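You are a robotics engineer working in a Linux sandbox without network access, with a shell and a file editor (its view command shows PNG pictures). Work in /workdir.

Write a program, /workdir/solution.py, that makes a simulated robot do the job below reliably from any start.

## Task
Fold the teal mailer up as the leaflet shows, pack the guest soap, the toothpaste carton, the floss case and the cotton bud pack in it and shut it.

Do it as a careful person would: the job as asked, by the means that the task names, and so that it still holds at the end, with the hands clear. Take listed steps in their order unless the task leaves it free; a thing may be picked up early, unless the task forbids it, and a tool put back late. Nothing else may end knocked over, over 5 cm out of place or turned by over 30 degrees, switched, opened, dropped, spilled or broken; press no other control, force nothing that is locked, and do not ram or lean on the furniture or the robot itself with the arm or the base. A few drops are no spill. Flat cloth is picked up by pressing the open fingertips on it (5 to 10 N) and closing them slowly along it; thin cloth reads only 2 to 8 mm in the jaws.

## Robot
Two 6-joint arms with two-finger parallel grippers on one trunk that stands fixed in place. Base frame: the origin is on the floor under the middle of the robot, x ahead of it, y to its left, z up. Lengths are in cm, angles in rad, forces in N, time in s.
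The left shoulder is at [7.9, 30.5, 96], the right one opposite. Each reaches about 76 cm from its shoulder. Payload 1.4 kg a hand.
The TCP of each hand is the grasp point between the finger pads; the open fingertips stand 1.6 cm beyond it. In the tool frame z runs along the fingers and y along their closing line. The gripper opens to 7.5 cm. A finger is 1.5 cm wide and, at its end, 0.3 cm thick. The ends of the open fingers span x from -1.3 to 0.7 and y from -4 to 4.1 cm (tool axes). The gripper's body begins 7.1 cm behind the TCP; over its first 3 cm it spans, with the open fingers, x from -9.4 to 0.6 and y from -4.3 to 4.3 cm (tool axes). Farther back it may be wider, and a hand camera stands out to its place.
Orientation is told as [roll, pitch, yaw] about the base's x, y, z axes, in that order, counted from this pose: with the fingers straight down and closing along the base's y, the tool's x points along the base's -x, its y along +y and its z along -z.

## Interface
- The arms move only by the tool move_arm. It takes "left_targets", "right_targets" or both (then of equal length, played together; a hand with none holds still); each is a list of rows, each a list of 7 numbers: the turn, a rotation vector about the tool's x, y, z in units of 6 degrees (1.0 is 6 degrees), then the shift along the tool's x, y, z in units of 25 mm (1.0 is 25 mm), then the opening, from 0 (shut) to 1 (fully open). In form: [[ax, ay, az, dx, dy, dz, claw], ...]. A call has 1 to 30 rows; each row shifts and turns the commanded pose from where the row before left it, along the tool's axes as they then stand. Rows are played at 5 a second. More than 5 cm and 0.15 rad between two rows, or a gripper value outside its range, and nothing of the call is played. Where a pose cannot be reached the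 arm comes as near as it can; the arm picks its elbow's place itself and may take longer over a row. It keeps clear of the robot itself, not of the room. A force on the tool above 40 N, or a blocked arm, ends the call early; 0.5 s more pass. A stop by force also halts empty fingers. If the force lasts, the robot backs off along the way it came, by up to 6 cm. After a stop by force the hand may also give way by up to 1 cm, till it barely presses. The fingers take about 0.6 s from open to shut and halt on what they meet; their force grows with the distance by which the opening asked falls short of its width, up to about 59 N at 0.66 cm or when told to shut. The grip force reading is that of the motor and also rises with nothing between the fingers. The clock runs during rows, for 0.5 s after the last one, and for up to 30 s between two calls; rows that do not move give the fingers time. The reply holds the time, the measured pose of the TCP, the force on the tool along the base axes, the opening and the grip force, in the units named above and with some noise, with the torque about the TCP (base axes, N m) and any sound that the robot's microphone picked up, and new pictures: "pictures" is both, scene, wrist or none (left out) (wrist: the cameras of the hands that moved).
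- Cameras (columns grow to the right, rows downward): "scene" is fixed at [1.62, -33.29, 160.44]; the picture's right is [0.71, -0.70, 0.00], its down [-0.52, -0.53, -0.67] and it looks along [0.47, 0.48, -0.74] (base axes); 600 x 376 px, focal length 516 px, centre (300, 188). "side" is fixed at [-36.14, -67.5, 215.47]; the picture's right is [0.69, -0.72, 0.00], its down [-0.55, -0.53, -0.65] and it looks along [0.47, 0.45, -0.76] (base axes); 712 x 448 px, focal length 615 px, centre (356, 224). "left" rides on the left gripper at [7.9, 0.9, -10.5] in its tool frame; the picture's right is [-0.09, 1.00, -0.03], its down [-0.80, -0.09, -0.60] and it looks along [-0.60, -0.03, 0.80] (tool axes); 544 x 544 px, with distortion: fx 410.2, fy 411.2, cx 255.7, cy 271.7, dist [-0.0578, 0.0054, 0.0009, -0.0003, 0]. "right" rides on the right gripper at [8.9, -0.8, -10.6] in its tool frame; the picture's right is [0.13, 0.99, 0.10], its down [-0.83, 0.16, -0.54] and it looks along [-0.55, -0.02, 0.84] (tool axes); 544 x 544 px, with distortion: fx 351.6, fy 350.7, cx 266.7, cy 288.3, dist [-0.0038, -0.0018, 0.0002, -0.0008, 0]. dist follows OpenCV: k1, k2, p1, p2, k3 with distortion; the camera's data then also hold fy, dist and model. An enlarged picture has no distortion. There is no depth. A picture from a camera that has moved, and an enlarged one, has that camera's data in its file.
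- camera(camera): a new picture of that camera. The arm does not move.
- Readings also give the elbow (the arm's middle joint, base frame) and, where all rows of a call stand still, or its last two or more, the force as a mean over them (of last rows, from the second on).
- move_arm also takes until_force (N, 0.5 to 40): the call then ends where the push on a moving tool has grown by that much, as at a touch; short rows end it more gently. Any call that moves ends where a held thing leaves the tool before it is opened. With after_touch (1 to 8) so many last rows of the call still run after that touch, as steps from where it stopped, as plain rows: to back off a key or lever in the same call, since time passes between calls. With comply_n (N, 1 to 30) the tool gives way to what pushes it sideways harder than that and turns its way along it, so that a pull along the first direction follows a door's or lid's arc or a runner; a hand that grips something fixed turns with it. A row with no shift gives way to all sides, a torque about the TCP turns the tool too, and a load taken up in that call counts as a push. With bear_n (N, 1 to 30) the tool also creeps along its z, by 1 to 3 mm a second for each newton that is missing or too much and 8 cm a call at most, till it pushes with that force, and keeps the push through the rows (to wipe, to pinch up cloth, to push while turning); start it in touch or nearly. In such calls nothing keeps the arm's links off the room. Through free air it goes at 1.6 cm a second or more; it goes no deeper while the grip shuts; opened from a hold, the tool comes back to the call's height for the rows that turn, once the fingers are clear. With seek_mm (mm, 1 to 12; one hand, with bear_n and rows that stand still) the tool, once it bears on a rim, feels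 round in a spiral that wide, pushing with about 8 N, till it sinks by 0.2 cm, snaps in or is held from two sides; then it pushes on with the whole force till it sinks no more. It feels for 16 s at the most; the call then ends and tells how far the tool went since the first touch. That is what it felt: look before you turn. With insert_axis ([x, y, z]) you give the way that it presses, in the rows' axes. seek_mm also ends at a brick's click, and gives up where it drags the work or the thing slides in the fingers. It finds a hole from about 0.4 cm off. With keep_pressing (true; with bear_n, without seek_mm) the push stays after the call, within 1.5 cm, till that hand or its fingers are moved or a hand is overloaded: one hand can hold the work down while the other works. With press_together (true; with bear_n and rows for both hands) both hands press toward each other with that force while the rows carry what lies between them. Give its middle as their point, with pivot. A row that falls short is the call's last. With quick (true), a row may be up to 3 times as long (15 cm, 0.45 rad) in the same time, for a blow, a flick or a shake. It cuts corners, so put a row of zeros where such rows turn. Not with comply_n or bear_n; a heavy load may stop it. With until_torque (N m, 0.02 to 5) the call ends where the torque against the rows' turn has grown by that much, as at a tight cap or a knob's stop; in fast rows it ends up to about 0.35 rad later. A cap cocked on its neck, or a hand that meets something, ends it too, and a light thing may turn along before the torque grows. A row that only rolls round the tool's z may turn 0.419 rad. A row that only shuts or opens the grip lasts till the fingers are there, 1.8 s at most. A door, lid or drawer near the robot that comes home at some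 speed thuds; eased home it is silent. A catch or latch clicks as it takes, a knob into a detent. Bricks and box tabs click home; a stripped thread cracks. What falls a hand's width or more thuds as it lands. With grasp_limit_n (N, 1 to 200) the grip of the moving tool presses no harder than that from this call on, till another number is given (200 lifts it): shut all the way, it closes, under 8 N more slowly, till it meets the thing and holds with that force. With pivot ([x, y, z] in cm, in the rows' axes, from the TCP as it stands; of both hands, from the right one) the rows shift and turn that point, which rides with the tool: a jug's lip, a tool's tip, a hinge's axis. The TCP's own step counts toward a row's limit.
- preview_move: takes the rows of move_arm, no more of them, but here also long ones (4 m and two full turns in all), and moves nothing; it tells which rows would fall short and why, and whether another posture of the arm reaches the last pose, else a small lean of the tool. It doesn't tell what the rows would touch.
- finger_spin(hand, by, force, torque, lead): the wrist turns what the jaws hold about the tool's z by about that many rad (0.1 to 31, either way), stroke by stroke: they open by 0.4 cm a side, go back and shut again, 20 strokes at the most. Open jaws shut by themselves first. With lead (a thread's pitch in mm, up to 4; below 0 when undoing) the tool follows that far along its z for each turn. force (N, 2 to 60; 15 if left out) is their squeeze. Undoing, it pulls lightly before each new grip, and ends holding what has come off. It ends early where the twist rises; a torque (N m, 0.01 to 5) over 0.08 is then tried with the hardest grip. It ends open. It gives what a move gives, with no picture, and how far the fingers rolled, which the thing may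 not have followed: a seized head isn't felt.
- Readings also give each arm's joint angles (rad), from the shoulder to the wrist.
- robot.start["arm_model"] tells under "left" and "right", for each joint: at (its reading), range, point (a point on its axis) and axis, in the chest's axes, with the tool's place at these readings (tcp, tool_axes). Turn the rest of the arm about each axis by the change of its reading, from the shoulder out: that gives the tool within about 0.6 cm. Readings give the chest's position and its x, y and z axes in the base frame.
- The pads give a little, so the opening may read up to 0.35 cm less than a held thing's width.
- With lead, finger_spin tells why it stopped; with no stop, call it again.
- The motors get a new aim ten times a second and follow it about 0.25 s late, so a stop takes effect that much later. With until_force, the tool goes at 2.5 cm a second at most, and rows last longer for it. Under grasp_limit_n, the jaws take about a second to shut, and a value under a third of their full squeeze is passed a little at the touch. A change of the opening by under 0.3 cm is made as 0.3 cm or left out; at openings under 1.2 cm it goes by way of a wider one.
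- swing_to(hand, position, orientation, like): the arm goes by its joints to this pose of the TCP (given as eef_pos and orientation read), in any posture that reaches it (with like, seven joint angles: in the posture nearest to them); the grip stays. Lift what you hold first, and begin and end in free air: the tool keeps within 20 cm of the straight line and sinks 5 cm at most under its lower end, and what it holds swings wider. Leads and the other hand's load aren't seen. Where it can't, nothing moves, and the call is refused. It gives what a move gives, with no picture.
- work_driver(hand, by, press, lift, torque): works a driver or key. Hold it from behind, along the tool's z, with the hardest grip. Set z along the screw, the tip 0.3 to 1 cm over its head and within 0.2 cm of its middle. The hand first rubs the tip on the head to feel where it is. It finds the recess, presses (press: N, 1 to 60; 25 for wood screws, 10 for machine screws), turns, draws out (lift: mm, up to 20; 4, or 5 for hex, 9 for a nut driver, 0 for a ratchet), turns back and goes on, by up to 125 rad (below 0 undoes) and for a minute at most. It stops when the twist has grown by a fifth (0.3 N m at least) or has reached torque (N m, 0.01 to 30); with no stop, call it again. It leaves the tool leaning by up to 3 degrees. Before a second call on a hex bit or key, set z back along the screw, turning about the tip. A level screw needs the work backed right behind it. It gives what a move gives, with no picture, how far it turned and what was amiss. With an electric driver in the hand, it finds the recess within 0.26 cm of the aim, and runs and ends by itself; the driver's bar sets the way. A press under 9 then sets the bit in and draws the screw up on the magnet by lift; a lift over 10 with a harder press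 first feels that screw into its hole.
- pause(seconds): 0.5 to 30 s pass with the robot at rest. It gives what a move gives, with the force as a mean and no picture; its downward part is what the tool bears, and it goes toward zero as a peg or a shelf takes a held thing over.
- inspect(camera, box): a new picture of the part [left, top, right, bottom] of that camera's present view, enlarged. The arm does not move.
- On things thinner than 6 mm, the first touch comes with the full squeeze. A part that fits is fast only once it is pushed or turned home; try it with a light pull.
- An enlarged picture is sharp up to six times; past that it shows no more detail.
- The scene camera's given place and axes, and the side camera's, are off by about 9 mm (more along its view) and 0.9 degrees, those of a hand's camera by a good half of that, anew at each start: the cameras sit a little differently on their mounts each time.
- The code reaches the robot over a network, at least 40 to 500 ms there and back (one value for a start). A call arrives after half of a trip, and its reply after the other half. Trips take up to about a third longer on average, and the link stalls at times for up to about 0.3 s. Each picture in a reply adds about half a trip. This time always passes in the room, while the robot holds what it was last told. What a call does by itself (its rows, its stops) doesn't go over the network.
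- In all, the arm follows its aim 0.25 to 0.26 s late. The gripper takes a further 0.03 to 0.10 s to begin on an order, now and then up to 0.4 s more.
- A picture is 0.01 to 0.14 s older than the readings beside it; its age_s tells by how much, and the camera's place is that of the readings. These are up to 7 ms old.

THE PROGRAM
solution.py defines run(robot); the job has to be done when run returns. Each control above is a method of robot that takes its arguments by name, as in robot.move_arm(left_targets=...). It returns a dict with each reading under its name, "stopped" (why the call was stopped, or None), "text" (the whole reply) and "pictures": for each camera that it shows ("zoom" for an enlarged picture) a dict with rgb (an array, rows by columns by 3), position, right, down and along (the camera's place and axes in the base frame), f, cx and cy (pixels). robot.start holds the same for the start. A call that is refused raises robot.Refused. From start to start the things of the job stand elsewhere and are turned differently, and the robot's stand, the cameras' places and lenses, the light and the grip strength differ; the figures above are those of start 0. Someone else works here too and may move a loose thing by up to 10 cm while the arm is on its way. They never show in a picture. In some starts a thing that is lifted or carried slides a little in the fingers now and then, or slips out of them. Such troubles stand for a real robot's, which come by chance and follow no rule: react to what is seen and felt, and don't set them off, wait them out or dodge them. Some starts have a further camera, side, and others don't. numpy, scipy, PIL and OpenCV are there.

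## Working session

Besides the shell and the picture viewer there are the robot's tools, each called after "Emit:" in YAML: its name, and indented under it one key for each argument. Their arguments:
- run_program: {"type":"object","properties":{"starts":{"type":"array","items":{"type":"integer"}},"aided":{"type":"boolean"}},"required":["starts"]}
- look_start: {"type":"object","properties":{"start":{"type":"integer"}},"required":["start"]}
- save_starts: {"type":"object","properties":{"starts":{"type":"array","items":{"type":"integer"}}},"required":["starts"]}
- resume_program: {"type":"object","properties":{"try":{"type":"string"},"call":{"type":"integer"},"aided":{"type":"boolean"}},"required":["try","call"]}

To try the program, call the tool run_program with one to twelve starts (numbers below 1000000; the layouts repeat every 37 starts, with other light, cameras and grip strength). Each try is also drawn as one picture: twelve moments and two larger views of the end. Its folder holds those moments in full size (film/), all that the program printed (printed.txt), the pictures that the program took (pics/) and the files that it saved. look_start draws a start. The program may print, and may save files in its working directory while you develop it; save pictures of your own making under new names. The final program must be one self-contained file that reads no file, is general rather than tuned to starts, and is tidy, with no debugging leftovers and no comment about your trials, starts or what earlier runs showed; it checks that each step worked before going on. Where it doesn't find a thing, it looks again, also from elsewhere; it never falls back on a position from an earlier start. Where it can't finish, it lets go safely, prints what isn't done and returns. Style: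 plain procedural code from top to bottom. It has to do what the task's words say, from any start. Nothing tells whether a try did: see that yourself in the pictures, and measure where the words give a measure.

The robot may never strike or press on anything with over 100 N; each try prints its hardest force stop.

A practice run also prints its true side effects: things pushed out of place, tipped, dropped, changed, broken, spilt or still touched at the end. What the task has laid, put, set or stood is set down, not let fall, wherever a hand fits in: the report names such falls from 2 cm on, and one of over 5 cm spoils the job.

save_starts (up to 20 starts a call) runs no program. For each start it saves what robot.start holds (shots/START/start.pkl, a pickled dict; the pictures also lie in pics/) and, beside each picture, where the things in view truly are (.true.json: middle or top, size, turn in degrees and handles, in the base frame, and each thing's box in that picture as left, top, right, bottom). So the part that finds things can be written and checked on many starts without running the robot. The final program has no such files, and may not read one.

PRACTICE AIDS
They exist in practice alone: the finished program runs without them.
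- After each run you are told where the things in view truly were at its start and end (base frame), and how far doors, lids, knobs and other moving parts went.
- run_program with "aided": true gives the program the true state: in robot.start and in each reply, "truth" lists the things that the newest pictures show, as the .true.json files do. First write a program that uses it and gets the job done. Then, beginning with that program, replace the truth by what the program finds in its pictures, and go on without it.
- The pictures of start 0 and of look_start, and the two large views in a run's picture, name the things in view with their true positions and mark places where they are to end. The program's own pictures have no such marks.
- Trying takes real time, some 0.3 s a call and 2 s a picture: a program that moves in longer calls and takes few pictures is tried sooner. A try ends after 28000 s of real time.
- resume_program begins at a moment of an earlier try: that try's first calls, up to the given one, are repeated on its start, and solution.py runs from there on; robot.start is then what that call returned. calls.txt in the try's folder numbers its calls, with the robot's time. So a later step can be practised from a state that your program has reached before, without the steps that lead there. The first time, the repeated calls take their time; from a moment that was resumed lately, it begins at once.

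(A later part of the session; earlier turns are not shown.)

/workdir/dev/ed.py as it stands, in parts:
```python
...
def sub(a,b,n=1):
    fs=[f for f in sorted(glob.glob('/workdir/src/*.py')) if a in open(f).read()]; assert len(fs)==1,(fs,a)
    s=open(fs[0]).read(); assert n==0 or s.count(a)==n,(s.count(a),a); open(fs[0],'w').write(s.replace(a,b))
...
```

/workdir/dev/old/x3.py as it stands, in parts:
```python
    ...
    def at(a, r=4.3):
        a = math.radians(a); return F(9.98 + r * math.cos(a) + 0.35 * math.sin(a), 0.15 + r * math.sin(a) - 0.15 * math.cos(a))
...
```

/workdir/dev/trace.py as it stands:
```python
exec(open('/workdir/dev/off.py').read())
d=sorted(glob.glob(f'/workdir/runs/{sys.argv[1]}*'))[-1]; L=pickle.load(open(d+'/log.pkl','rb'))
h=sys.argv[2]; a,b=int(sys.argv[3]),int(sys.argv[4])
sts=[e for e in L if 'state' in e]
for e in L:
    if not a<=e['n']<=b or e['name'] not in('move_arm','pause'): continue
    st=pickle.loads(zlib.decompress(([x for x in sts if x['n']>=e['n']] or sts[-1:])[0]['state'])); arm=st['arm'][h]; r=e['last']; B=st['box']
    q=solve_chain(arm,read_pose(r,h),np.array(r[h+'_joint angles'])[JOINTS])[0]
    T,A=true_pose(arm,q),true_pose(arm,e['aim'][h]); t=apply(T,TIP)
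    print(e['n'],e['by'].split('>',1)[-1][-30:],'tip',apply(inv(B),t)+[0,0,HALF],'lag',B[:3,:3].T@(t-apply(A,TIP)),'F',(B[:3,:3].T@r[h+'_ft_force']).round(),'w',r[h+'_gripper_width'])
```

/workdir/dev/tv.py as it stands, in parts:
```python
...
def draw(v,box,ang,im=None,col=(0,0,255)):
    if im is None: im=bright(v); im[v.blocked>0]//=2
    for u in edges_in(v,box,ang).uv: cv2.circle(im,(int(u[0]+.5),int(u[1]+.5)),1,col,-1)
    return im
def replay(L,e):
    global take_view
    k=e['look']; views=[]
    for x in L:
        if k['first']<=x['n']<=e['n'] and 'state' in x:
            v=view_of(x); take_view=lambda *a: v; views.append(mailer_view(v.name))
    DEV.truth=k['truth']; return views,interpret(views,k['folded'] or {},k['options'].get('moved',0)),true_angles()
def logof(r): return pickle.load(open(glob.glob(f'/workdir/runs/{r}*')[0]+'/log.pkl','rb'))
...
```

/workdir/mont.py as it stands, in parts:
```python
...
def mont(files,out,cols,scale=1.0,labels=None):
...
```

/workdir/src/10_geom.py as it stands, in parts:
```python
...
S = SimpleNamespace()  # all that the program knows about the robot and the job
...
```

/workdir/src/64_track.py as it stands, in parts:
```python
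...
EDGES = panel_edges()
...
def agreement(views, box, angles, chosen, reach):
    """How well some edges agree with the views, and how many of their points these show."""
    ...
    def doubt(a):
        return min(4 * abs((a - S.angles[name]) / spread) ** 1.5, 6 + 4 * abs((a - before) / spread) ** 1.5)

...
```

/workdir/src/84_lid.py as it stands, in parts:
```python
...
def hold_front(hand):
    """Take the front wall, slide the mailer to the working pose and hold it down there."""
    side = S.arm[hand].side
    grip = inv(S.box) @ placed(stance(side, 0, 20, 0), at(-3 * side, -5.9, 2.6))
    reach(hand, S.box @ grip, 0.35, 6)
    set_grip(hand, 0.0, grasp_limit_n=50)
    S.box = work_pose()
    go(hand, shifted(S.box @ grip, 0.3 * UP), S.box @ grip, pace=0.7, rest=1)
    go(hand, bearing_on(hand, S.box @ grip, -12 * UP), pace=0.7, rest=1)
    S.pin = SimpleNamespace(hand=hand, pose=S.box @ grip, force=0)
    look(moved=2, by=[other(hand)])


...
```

View /workdir/runs/095_start86/film.png

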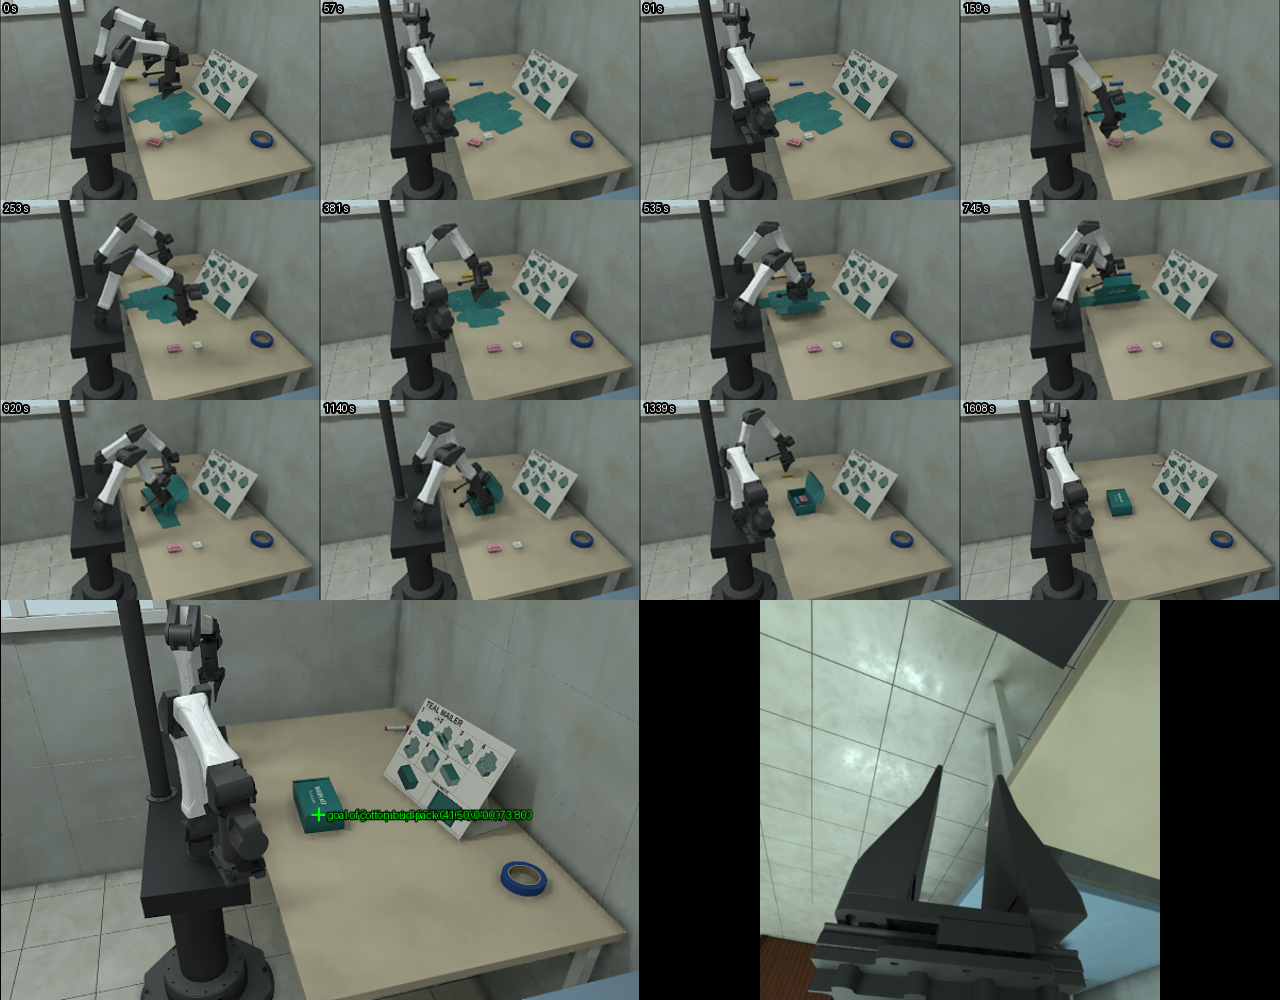

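```bash
cd /workdir && python3 dev/trace.py 095_start86 right 672 677; python3 dev/trace.py 095_start86 left 651 656; cat src/64_track.py; cat dev/lookq.py; python3 dev/lookq.py '095*' | cut -c1-240
```

```text
672 fold_wing>park>travel tip [15.4   4.01 13.34] lag [-0.2  -0.2  -0.96] F [-0. -0. -1.] w 0.0
673 d_wing>hold_front>reach>travel tip [ 4.49 -4.51  7.85] lag [-0.35  0.06 -0.39] F [-1.  2. -0.] w 2.59
674 fold_wing>hold_front>reach>go tip [ 2.72 -4.57  2.43] lag [-0.07  0.04 -0.17] F [ 1. -2.  1.] w 2.59
675 fold_wing>hold_front>set_grip tip [ 2.47 -4.3   2.54] lag [-0.33  0.31 -0.06] F [ 1. -0.  3.] w 0.22
676 fold_wing>hold_front>go tip [ 2.48 -5.08  2.54] lag [-0.53  0.83 -0.06] F [-1.  2.  2.] w 0.22
677 fold_wing>hold_front>go tip [ 2.62 -5.11  2.37] lag [-3.16  3.14  2.5 ] F [-2.  2. 15.] w 0.22
652 d_wing>hold_front>reach>travel tip [-5.11 -3.13  8.46] lag [0.14 0.19 0.22] F [0. 0. 1.] w 2.74
653 fold_wing>hold_front>reach>go tip [-3.13 -2.93  2.74] lag [0.08 0.2  0.14] F [-0.  0.  1.] w 2.74
654 fold_wing>hold_front>set_grip tip [-3.06 -2.97  2.74] lag [0.14 0.16 0.14] F [-0.  0. -0.] w 0.22
655 fold_wing>hold_front>go tip [-2.77 -5.21  2.73] lag [0.22 0.67 0.12] F [-0.  0.  1.] w 0.22
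656 fold_wing>hold_front>go tip [-2.94 -5.19  2.63] lag [2.37 2.49 2.77] F [ 2.  0. 14.] w 0.22
# ---------------------------------------------------------------- seeing how the mailer stands and is folded

def descendants(name):
    return [name] + [d for child, panel in PANELS.items() if panel.parent == name for d in descendants(child)]


def panel_edges():
    """Points on all cut edges and creases, and a raster of the flat blank that tells each place's panel."""
    rows, raster = [], np.full((480, 430), 255, np.uint8)
    for k, (name, panel) in enumerate(PANELS.items()):
        cv2.fillPoly(raster, [np.round((panel.outline + (24, 13)) * 10).astype(np.int32)[:, ::-1]], k)
        for p, n in zip(*border(panel.outline)):
            if not is_tab(p) and not any(o.parent == name and within(o.outline, p + 0.4 * n) for o in PANELS.values()):
                rows.append((p, n, k, panel.parent is not None and n @ panel.way < -0.99))
    points, out, panel, crease = map(np.array, zip(*rows))
    moves = {name: np.isin(panel, [list(PANELS).index(d) for d in descendants(name)]) for name in PANELS}
    return SimpleNamespace(points=points, out=out, panel=panel, crease=crease, moves=moves, raster=raster)


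EDGES = panel_edges()


def edges_in(view, box, angles, chosen=EDGES.moves["floor"]):
    """Those of some edge points that a view should show: their places, pixels, outward normals and weights."""
    poses, eye = np.array(list(panel_poses(box, angles).values())), view.camera[:3, 3]
    bent = np.abs([angles[name] for name in PANELS])[EDGES.panel] > 35
    index = np.flatnonzero(chosen & (bent | ~EDGES.crease))
    T = poses[EDGES.panel[index]]
    X = np.einsum("nij,nj->ni", T[:, :3, :3], EDGES.points[index]) + T[:, :3, 3]
    out = np.einsum("nij,nj->ni", T[:, :3, :3], EDGES.out[index])
    facing = np.sum((eye - X) * T[:, :3, 2], 1) / np.linalg.norm(eye - X, axis=1)
    X = X + HALF * np.sign(facing)[:, None] * (T[:, :3, 2] - EDGES.crease[index, None] * out)
    near, far = ((Y - poses[:, None, :3, 3]) @ poses[:, :3, :3] for Y in (X - 0.1 * out, eye))
    share = near[..., 2:] / (near[..., 2:] - far[..., 2:] + 1e-9)
    cell = np.clip((near + share * (far - near))[..., :2] * 10 + (240, 130), 0, (479, 429)).astype(int)
    covered = ((share[..., 0] > 0) & (share[..., 0] < 1) & (EDGES.raster[cell[..., 0], cell[..., 1]] == np.arange(len(poses))[:, None])).any(0)
    uv, normals = edge_normals(view.lens, view.camera, X, np.cross(T[:, :3, 2], out), out)
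    k = ~covered & (np.abs(facing) > 0.08) & ((X - eye) @ view.camera[:3, 2] > 4) & (sample(view.blocked, uv, 1.0) == 0)
    weight = np.minimum(1, np.abs(facing) / 0.3) * np.where(EDGES.crease[index], 0.5, 1)
    return SimpleNamespace(index=index[k], places=X[k], uv=uv[k], normals=normals[k], weight=weight[k])


def edge_evidence(view, edges, reach):
    """For each edge point, how far outward the best end of a teal face lies within some pixels, and how clear it is."""
    t = np.arange(-reach - 2.5, reach + 2.6)
    uv = edges.uv[:, None] + t[None, :, None] * edges.normals[:, None]
    teal, light, free = sample(view.teal, uv), sample(view.light, uv), sample(view.blocked, uv, 1.0) == 0
    steps = (np.maximum(0, teal[:, :-3] - teal[:, 3:]) / 0.3 + np.abs(light[:, :-3] - light[:, 3:]) / 0.2) * teal[:, :-3] * free[:, 3:]
    t, k = t[:-3] + 1.5, np.arange(len(uv))
    i = 1 + np.argmax((steps * (1 - 0.45 * (t / reach) ** 2))[:, 1:-1], 1)
    a, b, c = steps[k, i - 1], steps[k, i], steps[k, i + 1]
    return t[i] + np.clip(0.5 * (a - c) / np.minimum(a - 2 * b + c, -1e-6), -1, 1), np.tanh(b * b), teal[:, 0] + ~free[:, 0]


def agreement(views, box, angles, chosen, reach):
    """How well some edges agree with the views, and how many of their points these show."""
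    score = count = 0.0
    for view in views:
        edges = edges_in(view, box, angles, chosen)
        shift, clear, teal = edge_evidence(view, edges, reach)
        score += edges.weight @ (clear * (1 - 0.5 * (shift / reach) ** 2) - 0.3 - 0.7 * (teal < 0.3))
        count += edges.weight.sum()
    return score, count


def panel_hulls(box):
    return [apply(T, np.pad(PANELS[name].outline, ((0, 0), (0, 1)))) for name, T in panel_poses(box, S.angles).items()]


def search_place(views, distance, degrees):
    """The pose within some distance and turn at which the mailer's silhouette fits the teal in the views best."""
    steps = np.arange(-distance, distance + 0.1, 1.0)
    shifts, best = np.array([(a, b, 0) for a in steps for b in steps]), (-np.inf, None)
    votes = [cv2.GaussianBlur((2 * view.teal - 1) * (1 - view.blocked), (0, 0), 4) for view in views]
    for yaw in np.linspace(-degrees, degrees, 1 + 2 * math.ceil(degrees / 4)):
        box, scores = S.box @ pose(turn(UP, yaw)), -0.2 * np.linalg.norm(shifts, axis=1)
        hulls = panel_hulls(box)
        for view, vote in zip(views, votes):
            edges = edges_in(SimpleNamespace(lens=view.lens, camera=view.camera, blocked=0 * vote), box, S.angles)
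            k = np.flatnonzero(~hidden(cover(view.lens, view.camera, hulls, 0), edges.uv + 10 * edges.normals))[::2]
            uv = project(view.lens, view.camera, edges.places[k] + shifts[:, None])
            scores = scores + (sample(vote, uv - 8 * edges.normals[k]) - sample(vote, uv + 8 * edges.normals[k])).sum(1)
        best = max(best, (scores.max(), shifted(box, shifts[scores.argmax()])), key=lambda b: b[0])
    return best[1]


def search_angle(views, box, angles, name, spread, before):
    """The angle of a hinge that the views agree with best, given how far it may be from the expected one or from the one before."""
    def doubt(a):
        return min(4 * abs((a - S.angles[name]) / spread) ** 1.5, 6 + 4 * abs((a - before) / spread) ** 1.5)

    chosen = EDGES.moves[name] & ~EDGES.moves["lid"] if name == "back" else EDGES.moves[name]
    step = 3 if name == "lid" or "outer" in name else 5
    trials = [a for a in S.angles[name] + step * np.arange(-60, 61) if -50 < a < 175 and doubt(a) < 16]
    return max(trials, key=lambda a: agreement(views, box, angles | {name: a}, chosen, 6)[0] - doubt(a))


def refine(views, box, angles, spreads, reaches):
    """Fit the mailer's pose, its hinges and small corrections of the cameras to the edges in the views."""
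    names = list(PANELS)[1:]
    prior = np.concatenate([[2.0, 2.0, 6.0], [spreads[name] for name in names]] + [view.doubt for view in views]) ** -2.0
    total = np.zeros(len(prior))
    for reach in reaches:
        information, pull, poses = np.diag(prior), -prior * total, panel_poses(box, angles)
        for v, view in enumerate(views):
            edges = edges_in(view, box, angles)
            shift, clear, _ = edge_evidence(view, edges, reach)
            X, J = edges.places, np.zeros((len(shift), len(prior)))
            slope = np.array([np.sum((project(view.lens, view.camera, X + d) - edges.uv) * edges.normals, 1) for d in 0.01 * np.eye(3)]).T / 0.01
            J[:, :2], J[:, 2] = slope[:, :2], np.radians(np.cross(X - box[:3, 3], slope)[:, 2])
            for j, name in enumerate(names):
                centre, axis = apply(poses[name], PANELS[name].crease), poses[name][:3, :3] @ cross(PANELS[name].way, UP)
                J[:, 3 + j] = np.radians(np.cross(X - centre, slope) @ axis) * EDGES.moves[name][edges.index]
            J[:, 19 + 6 * v:25 + 6 * v] = -np.c_[slope, np.cross(X - view.camera[:3, 3], slope)]
            weight = 0.1 * edges.weight * clear / (1 + (2.5 * shift / reach) ** 2)
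            information, pull = information + J.T @ (J * weight[:, None]), pull + J.T @ (weight * shift)
        step = np.linalg.solve(information, pull)
        total += step
        box = upright(box[0, 3] + step[0], box[1, 3] + step[1], box[2, 3], yaw_of(box) + step[2])
        angles = angles | {name: angles[name] + d for name, d in zip(names, step[3:])}
        for view, d in zip(views, step[19:].reshape(-1, 6)):
            view.camera = pose(rot(d[3:]) @ view.camera[:3, :3], view.camera[:3, 3] + d[:3])
    return box, angles


def fit_mailer(views, box, folded):
    """The pose and the angles found from a guess of the pose, and how well they agree with the views."""
    views = [SimpleNamespace(**vars(view)) for view in views]
    spreads = {name: 40.0 if name in folded else 8.0 if name in S.loose else 0.7 for name in PANELS}
    angles = dict(S.angles)
    for reaches in ((12, 9, 6), (6, 4, 3, 3)):
        for name in PANELS:
            if spreads[name] > 1:
                angles[name] = search_angle(views, box, angles, name, spreads[name], folded.get(name, S.angles[name]))
        box, angles = refine(views, box, angles, spreads, reaches)
    score, count = agreement(views, box, angles, EDGES.moves["floor"], 3)
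    return score / (count + 20), box, angles


def interpret(views, folded, moved):
    fits = [fit_mailer(views, search_place(views, moved, 3 * moved) if moved else S.box, folded)]
    if fits[0][0] < 0.3:
        fits.append(fit_mailer(views, search_place(views, 12, 40), folded))
    return max(fits, key=lambda fit: fit[0])


def sight(name, wanted):
    """How much a camera would see of the mailer, above all of some panels."""
    lens, camera = camera_of(name)
    edges = edges_in(SimpleNamespace(lens=lens, camera=camera, blocked=robot_mask(name, lens, camera).astype(np.float32)), S.box, S.angles)
    return 0.1 * edges.weight.sum() + sum(min(30, edges.weight @ EDGES.moves[panel][edges.index]) for panel in wanted)


def mailer_view(name, margin=0.0):
    """A view of the mailer, with how far its camera may be from where it is reckoned to be."""
    corners = np.vstack(panel_hulls(S.box))
    centre = (corners.min(0) + corners.max(0)) / 2
    view = take_view(name, centre, np.linalg.norm(corners - centre, axis=1).max() + 2 + margin)
    view.doubt = np.repeat([0.12, 0.005] if name in HANDS else [0.3, 0.002], 3)
    return view


def is_pinning(hand):
    return S.pin is not None and S.pin.hand == hand


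def stand_over(hand, target, distance):
    """Bring a free hand to where its camera sees a place; tell whether there was such a pose."""
    for share in (1, 0.72):
        for facing, lean in ((0, None), (0, 20), (30, 15), (-30, 15), (0, 40), (70, 0), (-70, 0)):
            T = vantage(hand, target, share * distance, facing * S.arm[hand].side, lean)
            if fits(hand, T, 1.0, ROOMY):
                travel(hand, posture(hand, T)[0], rest=2)
                return True
    return False


def look(expected=None, moved=0, by=()):
    """See how the mailer stands and is folded. expected holds the angles that the hinges last worked on should have,
    moved tells how far it may have slid, and the hands named in by go to where they see it well."""
    folded = {name: S.angles[name] for name in expected or {}}
    S.angles |= expected or {}
    S.loose |= set(folded)
    wanted = list(folded) or ["floor"]
    centre = np.mean([hull.mean(0) for name, hull in zip(PANELS, panel_hulls(S.box)) if name in ("floor", "back", *wanted[:2])], 0)
    by = [hand for hand in by if stand_over(hand, centre, 40)]
    sights = {name: sight(name, wanted) + 25 * (name in by) for name in usable_cameras() if not is_pinning(name)}
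    order = sorted(sights, key=sights.get, reverse=True)
    views = [mailer_view(name, moved) for name in order[:3] if sights[name] >= 0.4 * sights[order[0]]]
    fit = interpret(views, folded, moved)
    for hand in HANDS:
        if fit[0] < 0.25 and hand not in by and not is_pinning(hand) and not S.held and stand_over(hand, centre, 45):
            views.append(mailer_view(hand))
            fit = interpret(views, folded, moved)
    if fit[0] < 0.15:
        raise Failed("the mailer is not seen as it should be")
    S.things |= {name: fit[1] @ inv(S.box) @ T for name, T in S.things.items() if S.latched and is_inside(name)}
    S.box, S.angles = fit[1:]


import glob,re,sys
for d in sorted(glob.glob(f'/workdir/runs/{sys.argv[1]}')):
    step=''
    for l in open(d+'/log.txt'):
        if l.startswith('=='): step=l[3:].split(':')[0]
        m=re.search(r'look\[.* q([-\d.]+) .*moved ([-\d.]+),([-\d.]+),([-\d]+) err ([-\d.]+),([-\d.]+),([-\d]+)',l)
        if m:
            q,mx,my,ma,ex,ey,ea=map(float,m.groups())
            bad=[x for x in re.findall(r'(\w+)=(-?\d+)/(-?\d+)',l) if abs(int(x[1])-int(x[2]))>10]
            if q<0.3 or max(abs(ex),abs(ey))>0.6 or abs(ea)>2 or bad or 'TILT' in l: print(d.split('/')[-1],step,l.split()[1],'q',q,'err',ex,ey,ea,bad,'TILT' in l)
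095_start75 fold the back wall#1 scsi q 0.35 err 0.0 -0.3 -1.0 [('back', '59', '44'), ('lid', '-23', '1')] False
095_start75 lock the right side#1 riscsi q 0.47 err -0.1 0.1 -0.0 [('Rinner', '19', '98')] False
095_start76 lock the left side#2 sisc q 0.46 err 0.1 -0.1 -1.0 [('Linner', '43', '100')] False
095_start76 lock the right side#1 risc q 0.42 err 0.0 -0.1 0.0 [('Rinner', '56', '99')] False
095_start77 lock the left side#1 lesc q 0.47 err 0.2 0.1 0.0 [('Linner', '79', '99')] False
095_start77 lock the right side#1 risisc q 0.46 err 0.0 0.1 0.0 [('Rinner', '123', '99')] False
095_start78 lock the right side#1 sirisc q 0.51 err 0.2 0.3 0.0 [('Rinner', '53', '99')] False
095_start79 lock the right side#1 risisc q 0.48 err 0.2 -0.0 0.0 [('Rinner', '127', '98')] False
095_start80 lock the left side#1 lesc q 0.47 err 0.3 -0.1 1.0 [('Linner', '71', '98')] False
095_start81 lock the left side#1 silesc q 0.56 err 0.1 0.1 1.0 [('Linner', '119', '99')] False
095_start81 lock the right side#1 riscsi q 0.46 err 0.1 0.1 1.0 [('Rinner', '50', '99')] False
095_start81 shut the lid#1 riscsi q 0.52 err 0.1 -0.0 0.0 [('Rwing', '76', '95')] False
095_start82 lock the left side#1 le q 0.44 err 0.2 0.0 0.0 [('Linner', '72', '99')] False
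095_start84 lock the left side#1 scle q 0.52 err 0.4 -0.0 0.0 [('Linner', '153', '99')] False
095_start84 lock the right side#1 riscsi q 0.47 err 0.2 0.2 1.0 [('Rinner', '124', '98')] False
095_start85 lock the left side#1 lesisc q 0.44 err 0.2 -0.0 0.0 [('Linner', '38', '99')] False
095_start85 shut the lid#1 risisc q 0.53 err 0.1 -0.1 0.0 [('Rwing', '77', '95')] False
095_start86 raise the lid#2 riscsi q 0.18 err 0.1 0.2 0.0 [('back', '69', '45')] False
095_start86 tuck the flap in#1 riscsi q 0.37 err 0.1 -0.1 -0.0 [('flap', '89', '103')] False
095_start87 raise the lid#2 risc q 0.23 err 0.2 0.1 0.0 [('back', '66', '45')] False
095_start87 lock the right side#1 risc q 0.4 err -0.2 -0.0 -0.0 [('Rinner', '34', '98')] False
```

```bash
cd /workdir && cat dev/tv2.py; ls dev; cat dev/off.py; cat src/62_views.py; cat dev/pics.py
```

```text
"""tv2.py GLOB: replay all looks with right 'before' angles; print bad ones"""
exec(open('/workdir/dev/tv.py').read().split("if __name")[0])
from multiprocessing import Pool
def one(d):
    global take_view
    L=pickle.load(open(d+'/log.pkl','rb')); out=[]; prev={}; n=0
    for e in L:
        if 'look' not in e: continue
        k=e['look']; views=[]
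        for x in L:
            if k['first']<=x['n']<=e['n'] and 'state' in x:
                v=view_of(x); take_view=lambda *a: v; views.append(mailer_view(v.name))
        DEV.truth={t['name']:t for x in L if k['first']<=x['n']<=e['n'] for t in x['reply'].get('truth') or []}; true=true_angles()
        q,box,ang=interpret(views,{a:prev.get(a,0) for a in k['folded'] or {}},k['options'].get('moved',0)); prev=k['angles']; n+=1
        bad={a:f'{ang[a]:.0f}({k["angles"][a]:.0f})/{v:.0f}' for a,v in true.items() if max(abs(v-ang[a]),abs(v-k['angles'][a]))>7 and 'inner' not in a and 'rim' not in a and not ('ear' in a and abs(v-ang[a])<12)}
        if bad or q<0.33: out.append(f"{d.split('/')[-1]} {e['n']} {e['by'].split('>')[1]} {''.join(v.name[:2] for v in views)} q{q:.2f} {brief(bad)}")
    return out
with Pool(6) as p:
    for o in p.map(one,sorted(glob.glob('/workdir/runs/'+sys.argv[1]))): print('\n'.join(o))
ang.py
body.pkl
coll.pkl
cs.py
dry.py
ed.py
ends.py
fl.py
lay.py
lk.py
lookq.py
off.py
old
pics.py
pk.py
rim.py
ro.py
ro2.py
rs.py
rs2.py
rs3.py
rs4.py
sim.py
simp.py
sq.py
t.py
th.py
trace.py
tt.py
tv.py
tv2.py
wing.py
x1.py
x2.py
x3.py
x4.py
import sys,glob,pickle,zlib,itertools
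RESUME=STOP=None
exec(''.join(open(f).read() for f in sorted(glob.glob('/workdir/src/*.py'))))
def load(run,tag):
    d=glob.glob(f'/workdir/runs/{run}*')[0]; sn=pickle.load(open(d+'/snaps.pkl','rb')); n,b=sn[next(k for k in sn if tag in k)]; vars(S).update(pickle.loads(zlib.decompress(b))); S.balls={}
def score(hand,T,states,skip=('floor',),grip=0.0,mate=None):
    q,room=posture(hand,T)
    if room<0: return -9,room,''
    b=arm_balls(hand,q,grip); best=(99,'')
    nf=2*len(FINGER_BALLS)
    for a in states:
        P_=panel_poses(S.box,a)
        g=panel_gaps(b[:-6],{k:v for k,v in P_.items() if k not in skip}); g.update({k+'*':v for k,v in panel_gaps(b[nf:-6],{k:v for k,v in P_.items() if k in skip}).items()})
        k=min(g,key=g.get)
        if g[k]<best[0]: best=(g[k],k)
    t=(b[nf:,2]-b[nf:,3]).min()-S.table
    if t<best[0]: best=(t,'table')
    t=body_gap(hand,q,grip)
    if t<best[0]: best=(t,'trunk')
    if mate is not None:
        t=min(ball_gap(b,m) for m in mate)
        if t<best[0]: best=(t,'mate')
    return best[0],room,best[1]
def search(hand,tips,states,skip=('floor',),facings=range(0,360,20),leans=(0,15,25,35,45),towards=range(0,360,30),top=8,**k):
    out=[]
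    for tip in tips:
        for f in facings:
            for l in leans:
                for t in (towards if l else (0,)):
                    g,room,w=score(hand,mt(*tip,f,l,t),states,skip,**k)
                    if room>0.15: out.append((round(float(g),1),round(float(room),2),w,tip,f,l,t))
    out.sort(reverse=True)
    for o in out[:top]: print(o)
def mates(hand,poses,grip=0.0): return [arm_balls(hand,posture(hand,T)[0],grip) for T in poses]
def sc(hand,T,states,**k):
    g,r,w=score(hand,T,states,**k); return f'{g:.1f}/{r:.2f}/{w}'
# ---------------------------------------------------------------- views

def camera_of(name):
    """Lens and true pose of a camera."""
    return (S.arm[name].lens, hand_camera(name)) if name in HANDS else (S.fixed[name].picture, S.fixed[name].pose)


def usable_cameras():
    return [*HANDS, *[name for name, fixed in S.fixed.items() if fixed.in_blank is not None]]


def robot_mask(name, lens, camera):
    """Mask of what the arms hide from a camera."""
    mask = cover(lens, camera, [apply(where(hand), hull) for hand in HANDS for hull in hand_hulls(width(hand))], 7).astype(np.uint8)
    for hand in set(HANDS) - {name}:
        balls = arm_balls(hand, motor_angles(hand), 0)[2 * len(FINGER_BALLS):]
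        for uv, depth, radius in zip(project(lens, camera, balls[:, :3]), apply(inv(camera), balls[:, :3])[:, 2], balls[:, 3]):
            if depth > radius + 2:
                cv2.circle(mask, (int(uv[0]), int(uv[1])), int(lens["f"] * (1.15 * radius + 0.3) / depth), 1, -1)
    return mask > 0


def make_view(name, picture, camera):
    """A picture with its camera's true pose, and its colours as they differ from the table's."""
    r, g, b = cv2.split(smooth(picture["rgb"], 0.8) + 4)
    view = SimpleNamespace(name=name, lens=picture, camera=camera, blocked=robot_mask(name, picture, camera).astype(np.float32))
    colours = np.log(r / g), np.log(b / g), np.log(g)
    spots = np.array([(x, y, S.table) for x in range(35, 63) for y in range(-45, 46)], float)
    uv = project(picture, camera, spots[apply(inv(camera), spots)[:, 2] > 5])
    tones = np.array([sample(image, uv) for image in colours]).T[sample(view.blocked, uv, 1.0) == 0]
    tones, known = tones[(tones[:, 0] > -0.15) & (tones[:, 2] > 3.9)], S.table_tones.setdefault(name, [])
    if len(known) > 2:
        tones = tones[np.linalg.norm((tones - np.median(known, 0))[:, :2], axis=1) < 0.08]
    if len(tones) > 40:
        known.append(np.median(tones, 0))
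    view.red, view.blue, view.light = (image - np.float32(level) for image, level in zip(colours, known[-1] if known else (0.04, -0.17, 4.8)))
    view.teal = np.clip(np.minimum((-view.red - 0.12) / 0.35, (0.62 - view.blue) / 0.2), 0, 1)
    return view


def take_view(name, centre=None, size=22.0):
    """A new view; that of a fixed camera is enlarged to some centimetres around a centre."""
    lens, camera = camera_of(name)
    if name in HANDS or centre is None:
        return make_view(name, shoot(name), camera)
    full = np.array(lens["rgb"].shape[1::-1])
    half = np.minimum(lens["f"] * size / np.linalg.norm(centre - camera[:3, 3]) * np.array([1.2, 0.9]), full / 2)
    middle = np.clip(project(lens, camera, centre), half, full - half)
    picture = call("inspect", camera=name, box=[int(v) for v in (*(middle - half), *(middle + half))])["pictures"]["zoom"]
    return make_view(name, picture, camera @ inv(S.fixed[name].stated) @ camera_pose(picture))


"""pics.py RUN cols scale n n n-n ... [o]: montage; o overlays the fitted edges"""
exec(open('/workdir/dev/off.py').read())
sys.path.insert(0,'/workdir')
from mont import mont
ims=[];lab=[]; run_=sys.argv[1]; cache={}
for a in sys.argv[4:]:
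    if a=='o': continue
    if ':' in a: run_,a=a.split(':')
    L=cache.get(run_) or cache.setdefault(run_,pickle.load(open(sorted(glob.glob(f'/workdir/runs/{run_}*'))[-1]+'/log.pkl','rb')))
    lo,hi=int(a.split('-')[0]),int(a.split('-')[-1])
    for e in L:
      if lo<=e['n']<=hi:
        for c,p in (e['reply'].get('pictures') or {}).items():
            im=cv2.imdecode(p['png'],1)[...,::-1].astype(np.float32); im=np.ascontiguousarray(np.clip(im*min(2.2,215/np.percentile(im,98)),0,255).astype(np.uint8))
            ims.append(im); lab.append(f"{run_}:{e['n']} {c}")
mont(ims,'/workdir/m.png',int(sys.argv[2]),float(sys.argv[3]),lab)
```

```bash
cd /workdir && cat dev/tv.py dev/lk.py; sed -n '/raise the lid#2/,/fold the front wall#1/p' runs/095_start75/log.txt | cut -c1-200;  sed -n '/raise the lid#2/,/fold the front wall#1/p' runs/095_start87/log.txt | cut -c1-200; grep -h -A1 "raise the lid#2" runs/08[237]*/log.txt runs/095*/log.txt | grep look | sed 's/ at .*err [^ ]*//' | cut -c1-100
```

```text
"""tv.py RUN [n ...]: replay looks; without n, statistics of all looks"""
exec(open('/workdir/dev/off.py').read()); import time
sys.path.insert(0,'/workdir'); from mont import mont
def restore(e):
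    vars(S).update(pickle.loads(zlib.decompress(e['state']))); vars(S).setdefault('table_tones',{}); S.reply=e['last']; S.balls={}
def view_of(e):
    restore(e); (c,p),=e['reply']['pictures'].items(); p=dict(p,rgb=cv2.imdecode(p['png'],1))
    if c=='zoom': c=min(S.fixed,key=lambda k:np.linalg.norm(S.fixed[k].stated[:3,3]-p['position'])); cam=S.fixed[c].pose@inv(S.fixed[c].stated)@camera_pose(p)
    else: cam=camera_of(c)[1]
    return make_view(c,p,cam)
def bright(v):
    im=v.lens['rgb'].astype(np.float32); return np.clip(im*min(2.2,215/np.percentile(im,98)),0,255).astype(np.uint8)[...,::-1].copy()
def draw(v,box,ang,im=None,col=(0,0,255)):
    if im is None: im=bright(v); im[v.blocked>0]//=2
    for u in edges_in(v,box,ang).uv: cv2.circle(im,(int(u[0]+.5),int(u[1]+.5)),1,col,-1)
    return im
def replay(L,e):
    global take_view
    k=e['look']; views=[]
    for x in L:
        if k['first']<=x['n']<=e['n'] and 'state' in x:
            v=view_of(x); take_view=lambda *a: v; views.append(mailer_view(v.name))
    DEV.truth=k['truth']; return views,interpret(views,k['folded'] or {},k['options'].get('moved',0)),true_angles()
def logof(r): return pickle.load(open(glob.glob(f'/workdir/runs/{r}*')[0]+'/log.pkl','rb'))
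if __name__=='__main__':
    ims=[];lab=[]
    for a in sys.argv[1:]:
        run_,*ns=a.split(':'); L=logof(run_)
        for e in L:
            if 'look' not in e or ns and str(e['n']) not in ns: continue
            views,(q,box,ang),true=replay(L,e); m=DEV.truth.get('teal mailer')
            bad={k:f'{ang[k]:.0f}/{v:.0f}' for k,v in true.items() if abs(v-ang[k])>7 and 'inner' not in k and 'rim' not in k}
            err=m and np.r_[(box[:3,3]-m['centre']-S.gauge)[:2],wrap(yaw_of(box)-m['yaw'])]
            if ns or bad or q<0.35 or m and np.abs(err*(1,1,.3)).max()>0.55: print(run_,e['n'],''.join(v.name[:2] for v in views),f'q{q:.2f}',err,brief(bad))
            if ns: ims+=[draw(v,box,ang) for v in views]; lab+=[f"{run_} {e['n']}"]*len(views)
    if ims: mont(ims,'/workdir/m.png',3,0.8,lab)
"""lk.py RUN:n:name ...: picture and likeness"""
exec(open('/workdir/dev/cs.py').read().split("\nif __name")[0])
ims=[];lab=[];C={}
for a in sys.argv[1:]:
    r,n,name=a.split(':'); name=next(k for k in THINGS if name in k); L=C.get(r) or C.setdefault(r,pickle.load(open(f'/workdir/runs/{r}/log.pkl','rb')))
    S.table_tones={}; [view_of(e) for e in L if 'state' in e and 'look_around>find_things' in e['by']]
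    e=next(e for e in L if e['n']>=int(n) and 'state' in e); v=view_of(e); T=true_things(e).get(name); im=bright(v)
    if 'sight' in e['by']: hide_behind_walls(v,S.things[name][:3,3])
    lk=cv2.cvtColor(((likeness(v,name)+1)*127).astype(np.uint8),cv2.COLOR_GRAY2RGB)
    c=np.clip(project(v.lens,v.camera,T[:3,3]) if T is not None else (270,200),130,np.array(im.shape[1::-1])-130).astype(int)
    ims.append(np.hstack([x[c[1]-130:c[1]+130,c[0]-130:c[0]+130] for x in (im,lk)])); lab.append(a[9:])
mont(ims,'/workdir/m.png',3,0.8,lab)
== raise the lid#2: call 250 t=508.1
  FAILED 260 Failed('the mailer is not seen as it should be') ['swing_lid_up:1884', 'look:2408', 'look:1181']
   look[268-269] scsi q0.38 at 41.1,7.3,177 moved 0.0,-0.1,0 err 0.0,-0.2,-1 front=7 back=54 lid=-15 flap=83
== fold the back wall#1: call 269 t=548.2
   look[273-274] scsi q0.35 at 41.1,7.2,177 moved 0.0,0.1,0 err 0.0,-0.3,-1 front=7/9 back=59/44 lid=-23/1
   pressed to 148 r 5.8
   look[295-298] riscsi q0.51 at 41.2,7.4,177 moved -0.1,-0.2,-0 err 0.1,-0.1,-1 front=7/9 back=82/82 lid=-16/-17 RbackE=-8/-8 LbackE=-7
== fold the front wall#1: call 298 t=614.5
== raise the lid#2: call 253 t=557.9
   look[260-262] risc q0.23 at 41.5,8.9,-179 moved -0.3,-0.2,-0 err 0.2,0.1,0 front=6/6 back=66/45 lid=-10
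== fold the back wall#1: call 262 t=580.8
   pressed to 149 r 5.6
   look[283-285] risc q0.60 at 41.4,8.7,-179 moved 0.1,0.2,-0 err 0.1,-0.0,0 front=5/6 back=85/84 lid=-21/-21 RbackE=-14/-14 LbackE=-13
== fold the front wall#1: call 285 t=642.3
   look[274-277] riscsi q0.50 front=7/9 back=45/45 lid=2
   look[250-253] risisc q0.53 front=6/7 back=44/45 lid=2
   look[255-258] riscsi q0.44 front=7/9 back=46/46 lid=1
   look[244-247] risisc q0.50 front=6/8 back=45/45 lid=2
   look[235-238] riscsi q0.53 front=6/7 back=44/44 lid=2
   look[315-317] risc q0.49 front=4/6 back=45/45 lid=2
   look[246-249] riscsi q0.47 front=8/9 back=45/46 lid=2
   look[245-248] riscsi q0.48 front=5/7 back=45/45 lid=2
   look[282-285] lesisc q0.43 front=5/7 back=45/45 lid=1
   look[254-257] riscsi q0.40 front=11/14 back=59/45
   look[242-245] risisc q0.48 front=5/8 back=45/45 lid=1
   look[227-230] risisc q0.49 front=6/9 back=44/44 lid=2
   look[269-272] lescsi q0.49 front=6/7 back=44/44 lid=1
   look[276-279] risisc q0.45 front=6/8 back=44/45 lid=2
   look[234-237] riscsi q0.36 front=8/10 back=45/45 lid=2
   look[253-256] risisc q0.47 front=5/8 back=45/45 lid=2
   look[276-279] lescsi q0.45 front=8/7 back=44/44 lid=1
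   look[268-271] riscsi q0.42 front=6/7 back=45/46 lid=2
   look[253-255] risi q0.50 front=4/6 back=44/45 lid=2
   look[255-258] lesisc q0.48 front=7/6 back=46/45 lid=0
   look[268-271] riscsi q0.43 front=5/7 back=44/45 lid=2
   look[248-251] risisc q0.52 front=7/7 back=43/45 lid=2
   look[282-285] riscsi q0.47 back=44/45 lid=2
   look[251-254] riscsi q0.52 front=7/8 back=44/44 lid=1
   look[234-237] risisc q0.53 front=5/8 back=44/45 lid=2
   look[251-254] riscsi q0.50 front=12/15 back=44/45 lid=2
   look[266-269] risisc q0.45 front=5/7 back=45/45 lid=2
   look[239-242] riscsi q0.54 front=5/7 back=45/45 lid=2
   look[226-229] riscsi q0.52 front=6/8 back=44/45 lid=2
   look[253-256] risisc q0.44 front=6/8 back=45/45 lid=2
   look[230-232] risc q0.51 front=5/7 back=44/44 lid=2
   look[271-274] lesisc q0.46 front=8/9 back=45/45 lid=1
   look[235-238] riscsi q0.44 front=12/13 back=45/45 lid=1
   look[258-260] lesc q0.45 front=8/9 back=45/44 lid=1
   look[252-255] riscsi q0.54 front=6/6 back=45/45 lid=2
   look[250-253] risisc q0.51 front=7/8 back=44/44 lid=1
  FAILED 260 Failed('the mailer is not seen as it should be') ['swing_lid_up:1884', 'look:2408', 'lo
   look[256-259] lescsi q0.54 front=8/10 back=45/45 lid=1
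   look[301-304] riscsi q0.46 front=13/16 back=44/45 lid=2
   look[261-264] lesisc q0.51 front=10/11 back=44/44 lid=1
   look[256-259] riscsi q0.46 front=6/8 back=44/44 lid=1
   look[246-249] riscsi q0.48 front=13/16 back=44/45 lid=2
   look[249-252] riscsi q0.53 front=5/7 back=45/45 lid=2
   look[236-239] riscsi q0.46 front=6/9 back=45/45 lid=2
   look[269-272] riscsi q0.51 front=7/9 back=44/44 lid=2
   look[270-273] riscsi q0.55 back=45/45 lid=2
   look[243-246] riscsi q0.18 front=6/8 back=69/45 flap=75/69
   look[260-262] risc q0.23 front=6/6 back=66/45 lid=-10
```

```bash
cd /workdir && cat > /tmp/b.py <<'E'
exec(open('/workdir/dev/tv.py').read().split("if __name")[0])
ims=[];lab=[]
for r,n in (('095_start86',246),('095_start87',262)):
    L=logof(r); e=L[n-1]; views,(q,box,ang),true=replay(L,e); print(r,q,ang['back'],S.angles['back'],S.angles['lid'],true.get('lid'))
    for a in range(31,80,5):
        print(a,[tuple(np.round(agreement([v],S.box,S.angles|{'back':a},EDGES.moves['back']&~EDGES.moves['lid'],6),0)) for v in views], [tuple(np.round(agreement([v],S.box,S.angles|{'back':a},EDGES.moves['lid'],6),0)) for v in views])
    ims+=[draw(v,S.box,S.angles) for v in views]; lab+=[r]*len(views)
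mont(ims,'/workdir/m.png',3,0.8,lab)
E
python3 /tmp/b.py | sed 's/np.float64//g'
```

```text
095_start86 0.17844618329995668 68.82456518730329 46 0.8102733946121693 -2.2
31 [((-9.0), (54.0)), ((0.0), (0.0)), ((-11.0), (19.0))] [((-27.0), (46.0)), ((-14.0), (58.0)), ((-46.0), (95.0))]
36 [((-2.0), (76.0)), ((0.0), (0.0)), ((-3.0), (13.0))] [((-35.0), (61.0)), ((3.0), (52.0)), ((-49.0), (79.0))]
41 [((11.0), (79.0)), ((7.0), (33.0)), ((0.0), (0.0))] [((-27.0), (74.0)), ((8.0), (81.0)), ((2.0), (62.0))]
46 [((21.0), (82.0)), ((17.0), (57.0)), ((0.0), (0.0))] [((41.0), (80.0)), ((54.0), (90.0)), ((37.0), (77.0))]
51 [((11.0), (81.0)), ((33.0), (80.0)), ((4.0), (42.0))] [((-30.0), (87.0)), ((-15.0), (104.0)), ((-23.0), (95.0))]
56 [((-1.0), (36.0)), ((24.0), (84.0)), ((18.0), (64.0))] [((-52.0), (92.0)), ((-11.0), (101.0)), ((-40.0), (104.0))]
61 [((-0.0), (23.0)), ((12.0), (84.0)), ((26.0), (83.0))] [((-49.0), (90.0)), ((-30.0), (98.0)), ((-43.0), (108.0))]
66 [((-0.0), (5.0)), ((25.0), (84.0)), ((21.0), (84.0))] [((-32.0), (73.0)), ((-36.0), (93.0)), ((-50.0), (106.0))]
71 [((0.0), (0.0)), ((30.0), (84.0)), ((19.0), (84.0))] [((-30.0), (54.0)), ((-42.0), (104.0)), ((-60.0), (95.0))]
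76 [((-3.0), (23.0)), ((31.0), (84.0)), ((18.0), (84.0))] [((-47.0), (79.0)), ((-56.0), (101.0)), ((-60.0), (92.0))]
095_start87 0.2345601280476344 66.34977541723048 46 1.412279006997084 -21.2
31 [((-15.0), (64.0)), ((-2.0), (21.0))] [((-52.0), (79.0)), ((-46.0), (79.0))]
36 [((-5.0), (84.0)), ((0.0), (0.0))] [((-50.0), (97.0)), ((3.0), (54.0))]
41 [((15.0), (84.0)), ((0.0), (0.0))] [((-22.0), (102.0)), ((8.0), (73.0))]
46 [((22.0), (84.0)), ((15.0), (43.0))] [((36.0), (110.0)), ((37.0), (89.0))]
51 [((11.0), (68.0)), ((29.0), (67.0))] [((-39.0), (108.0)), ((-15.0), (105.0))]
56 [((2.0), (36.0)), ((32.0), (84.0))] [((-53.0), (106.0)), ((-15.0), (105.0))]
61 [((1.0), (23.0)), ((34.0), (84.0))] [((-47.0), (95.0)), ((-16.0), (104.0))]
66 [((0.0), (5.0)), ((47.0), (84.0))] [((-30.0), (70.0)), ((-37.0), (102.0))]
71 [((0.0), (0.0)), ((49.0), (84.0))] [((-29.0), (50.0)), ((-59.0), (106.0))]
76 [((-1.0), (25.0)), ((41.0), (84.0))] [((-47.0), (79.0)), ((-74.0), (94.0))]
```

```bash
cd /workdir && cat dev/ed.py | head -30; python3 - <<'E'
exec(open('/workdir/dev/ed.py').read())
sub('''    chosen = EDGES.moves[name] & ~EDGES.moves["lid"] if name == "back" else EDGES.moves[name]
    step = 3 if name == "lid" or "outer" in name else 5
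''','''    def merit(a):  # the lid may have turned on the back wall, so it counts only where it agrees
        trial, lid = angles | {name: a}, EDGES.moves["lid"] & (name == "back")
        beyond = max(0, agreement(views, box, trial, lid, 6)[0]) if lid.any() else 0
        return agreement(views, box, trial, EDGES.moves[name] & ~lid, 6)[0] + beyond - doubt(a)

    step = 3 if name in ("back", "lid") or "outer" in name else 5
''')
sub('''    return max(trials, key=lambda a: agreement(views, box, angles | {name: a}, chosen, 6)[0] - doubt(a))''','''    return max(trials, key=merit)''')
E
nproc; time python3 dev/tv2.py '095*' | grep . | cut -c1-150
```

```text
import glob
def sub(a,b,n=1):
    fs=[f for f in sorted(glob.glob('/workdir/src/*.py')) if a in open(f).read()]; assert len(fs)==1,(fs,a)
    s=open(fs[0]).read(); assert n==0 or s.count(a)==n,(s.count(a),a); open(fs[0],'w').write(s.replace(a,b))
def redef(name,text):
    import re
    for f in sorted(glob.glob('/workdir/src/[0-8]*.py')):
        s=open(f).read(); m=re.search(r'^def '+name+r'\(.*?(?=\n\n\n|\Z)',s,re.S|re.M)
        if m: open(f,'w').write(s[:m.start()]+text.strip('\n')+s[m.end():] if text.strip() else s[:m.start()]+s[m.end()+3:]); return
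    raise KeyError(name)
2
095_start75 274 fold_back scsi q0.36 back=53(59)/44 lid=-14(-23)/1
095_start79 728 tuck_flap risi q0.45 flap=86(86)/96
095_start81 717 tuck_flap risi q0.42 flap=86(86)/96
095_start81 730 press_lid riscsi q0.52 Rwing=76(76)/95
095_start82 448 roll_side le q0.29 
095_start82 710 press_lid risisc q0.53 Rwing=87(87)/95
095_start85 686 crease_lid scrisi q0.53 Rwing=87(87)/95
095_start85 716 tuck_flap ri q0.46 flap=87(87)/94
095_start85 729 press_lid risisc q0.53 Rwing=77(77)/95
095_start86 246 swing_lid_up riscsi q0.52 back=44(69)/45
095_start86 742 tuck_flap riscsi q0.37 flap=89(89)/103
095_start87 262 swing_lid_up risc q0.49 back=44(66)/45
095_start87 708 tuck_flap ri q0.46 lid=89(89)/82 flap=87(87)/97
real	2m24.540s
user	4m42.613s
sys	0m1.336s
```

```bash
cd /workdir && python3 - <<'E'
exec(open('/workdir/dev/ed.py').read())
sub("at(-3 * side, -5.9, 2.6)","at(-3 * side, -5.9, 3.4)")
E
(python3 dev/tv2.py '08[237]*' > /tmp/tv2.txt 2>&1 &) ; cat dev/x3.py; cat mk.py; sed -n '/def bearing_on/,/^$/p' src/20_arm.py
```

```text
def ta():
    a = true_angles(); return ' '.join(f"{k[:1]}{k[5:8]}={a[k]:.1f}" for k in ('left outer','left rim','left inner','front','back','left front ear','left back ear') if k in a)
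@wrapped
def play(real, tracks, **o):
    by = [f.name for f in traceback.extract_stack()]
    if 'roll_over' in by and 'slip_under' not in by and 'reach' not in by and len(tracks) == 1 and FINE:
        (h, t), = tracks.items(); real({h: t[:30]}, **o)
        for i in range(30, len(t), 3):
            real({h: t[i:i+3]}, **o); show(h, f"[{DEV.n}] {ta()}")
        return
    try: real(tracks, **o)
    finally:
        if 'squeeze_wall' in by or 'roll_over' in by:
            for h in tracks: show(h, f"[{DEV.n}] G {S.reply[h+'_gripper_force']} {ta()}")
FINE = False
#!/usr/bin/env python3
"""mk.py [-r run tag] [-s stop] [-x extra.py]: build a dev solution.py;  mk.py final"""
import sys,glob,pickle,base64,argparse
p=argparse.ArgumentParser(); p.add_argument('final',nargs='?'); p.add_argument('-r',nargs=2); p.add_argument('-s'); p.add_argument('-x'); a=p.parse_args()
src=''.join(open(f).read() for f in sorted(glob.glob('/workdir/src/[0-8]*.py')))
if not a.final:
    res=None
    if a.r:
        d=glob.glob(f'/workdir/runs/{a.r[0]}*')[0]; snaps=pickle.load(open(d+'/snaps.pkl','rb')); tag=next(k for k in snaps if a.r[1] in k)
        n,b=snaps[tag]; res=(n,base64.b64encode(b).decode(),tag); print('resume',d.split('/')[-1],n,tag)
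    src+=open('/workdir/src/90_dev.py').read()+f'RESUME = {res!r}\nSTOP = {a.s!r}\n'+(open('/workdir/dev/'+a.x).read() if a.x else '')
compile(src,'solution.py','exec'); open('/workdir/solution.py','w').write(src)
def bearing_on(hand, target, force, point=TIP):
    """The pose to aim at so that a point of the tool, held up at the target, pushes with a force."""
    arm = S.arm[hand]
    q = solve(arm, target, arm.aim_joints)[0]
    T, axes, points = chain(arm, q)
    return true_pose(arm, q + np.cross(axes, apply(T, point) - points) @ np.asarray(force, float) / 100 / STIFFNESS)
```

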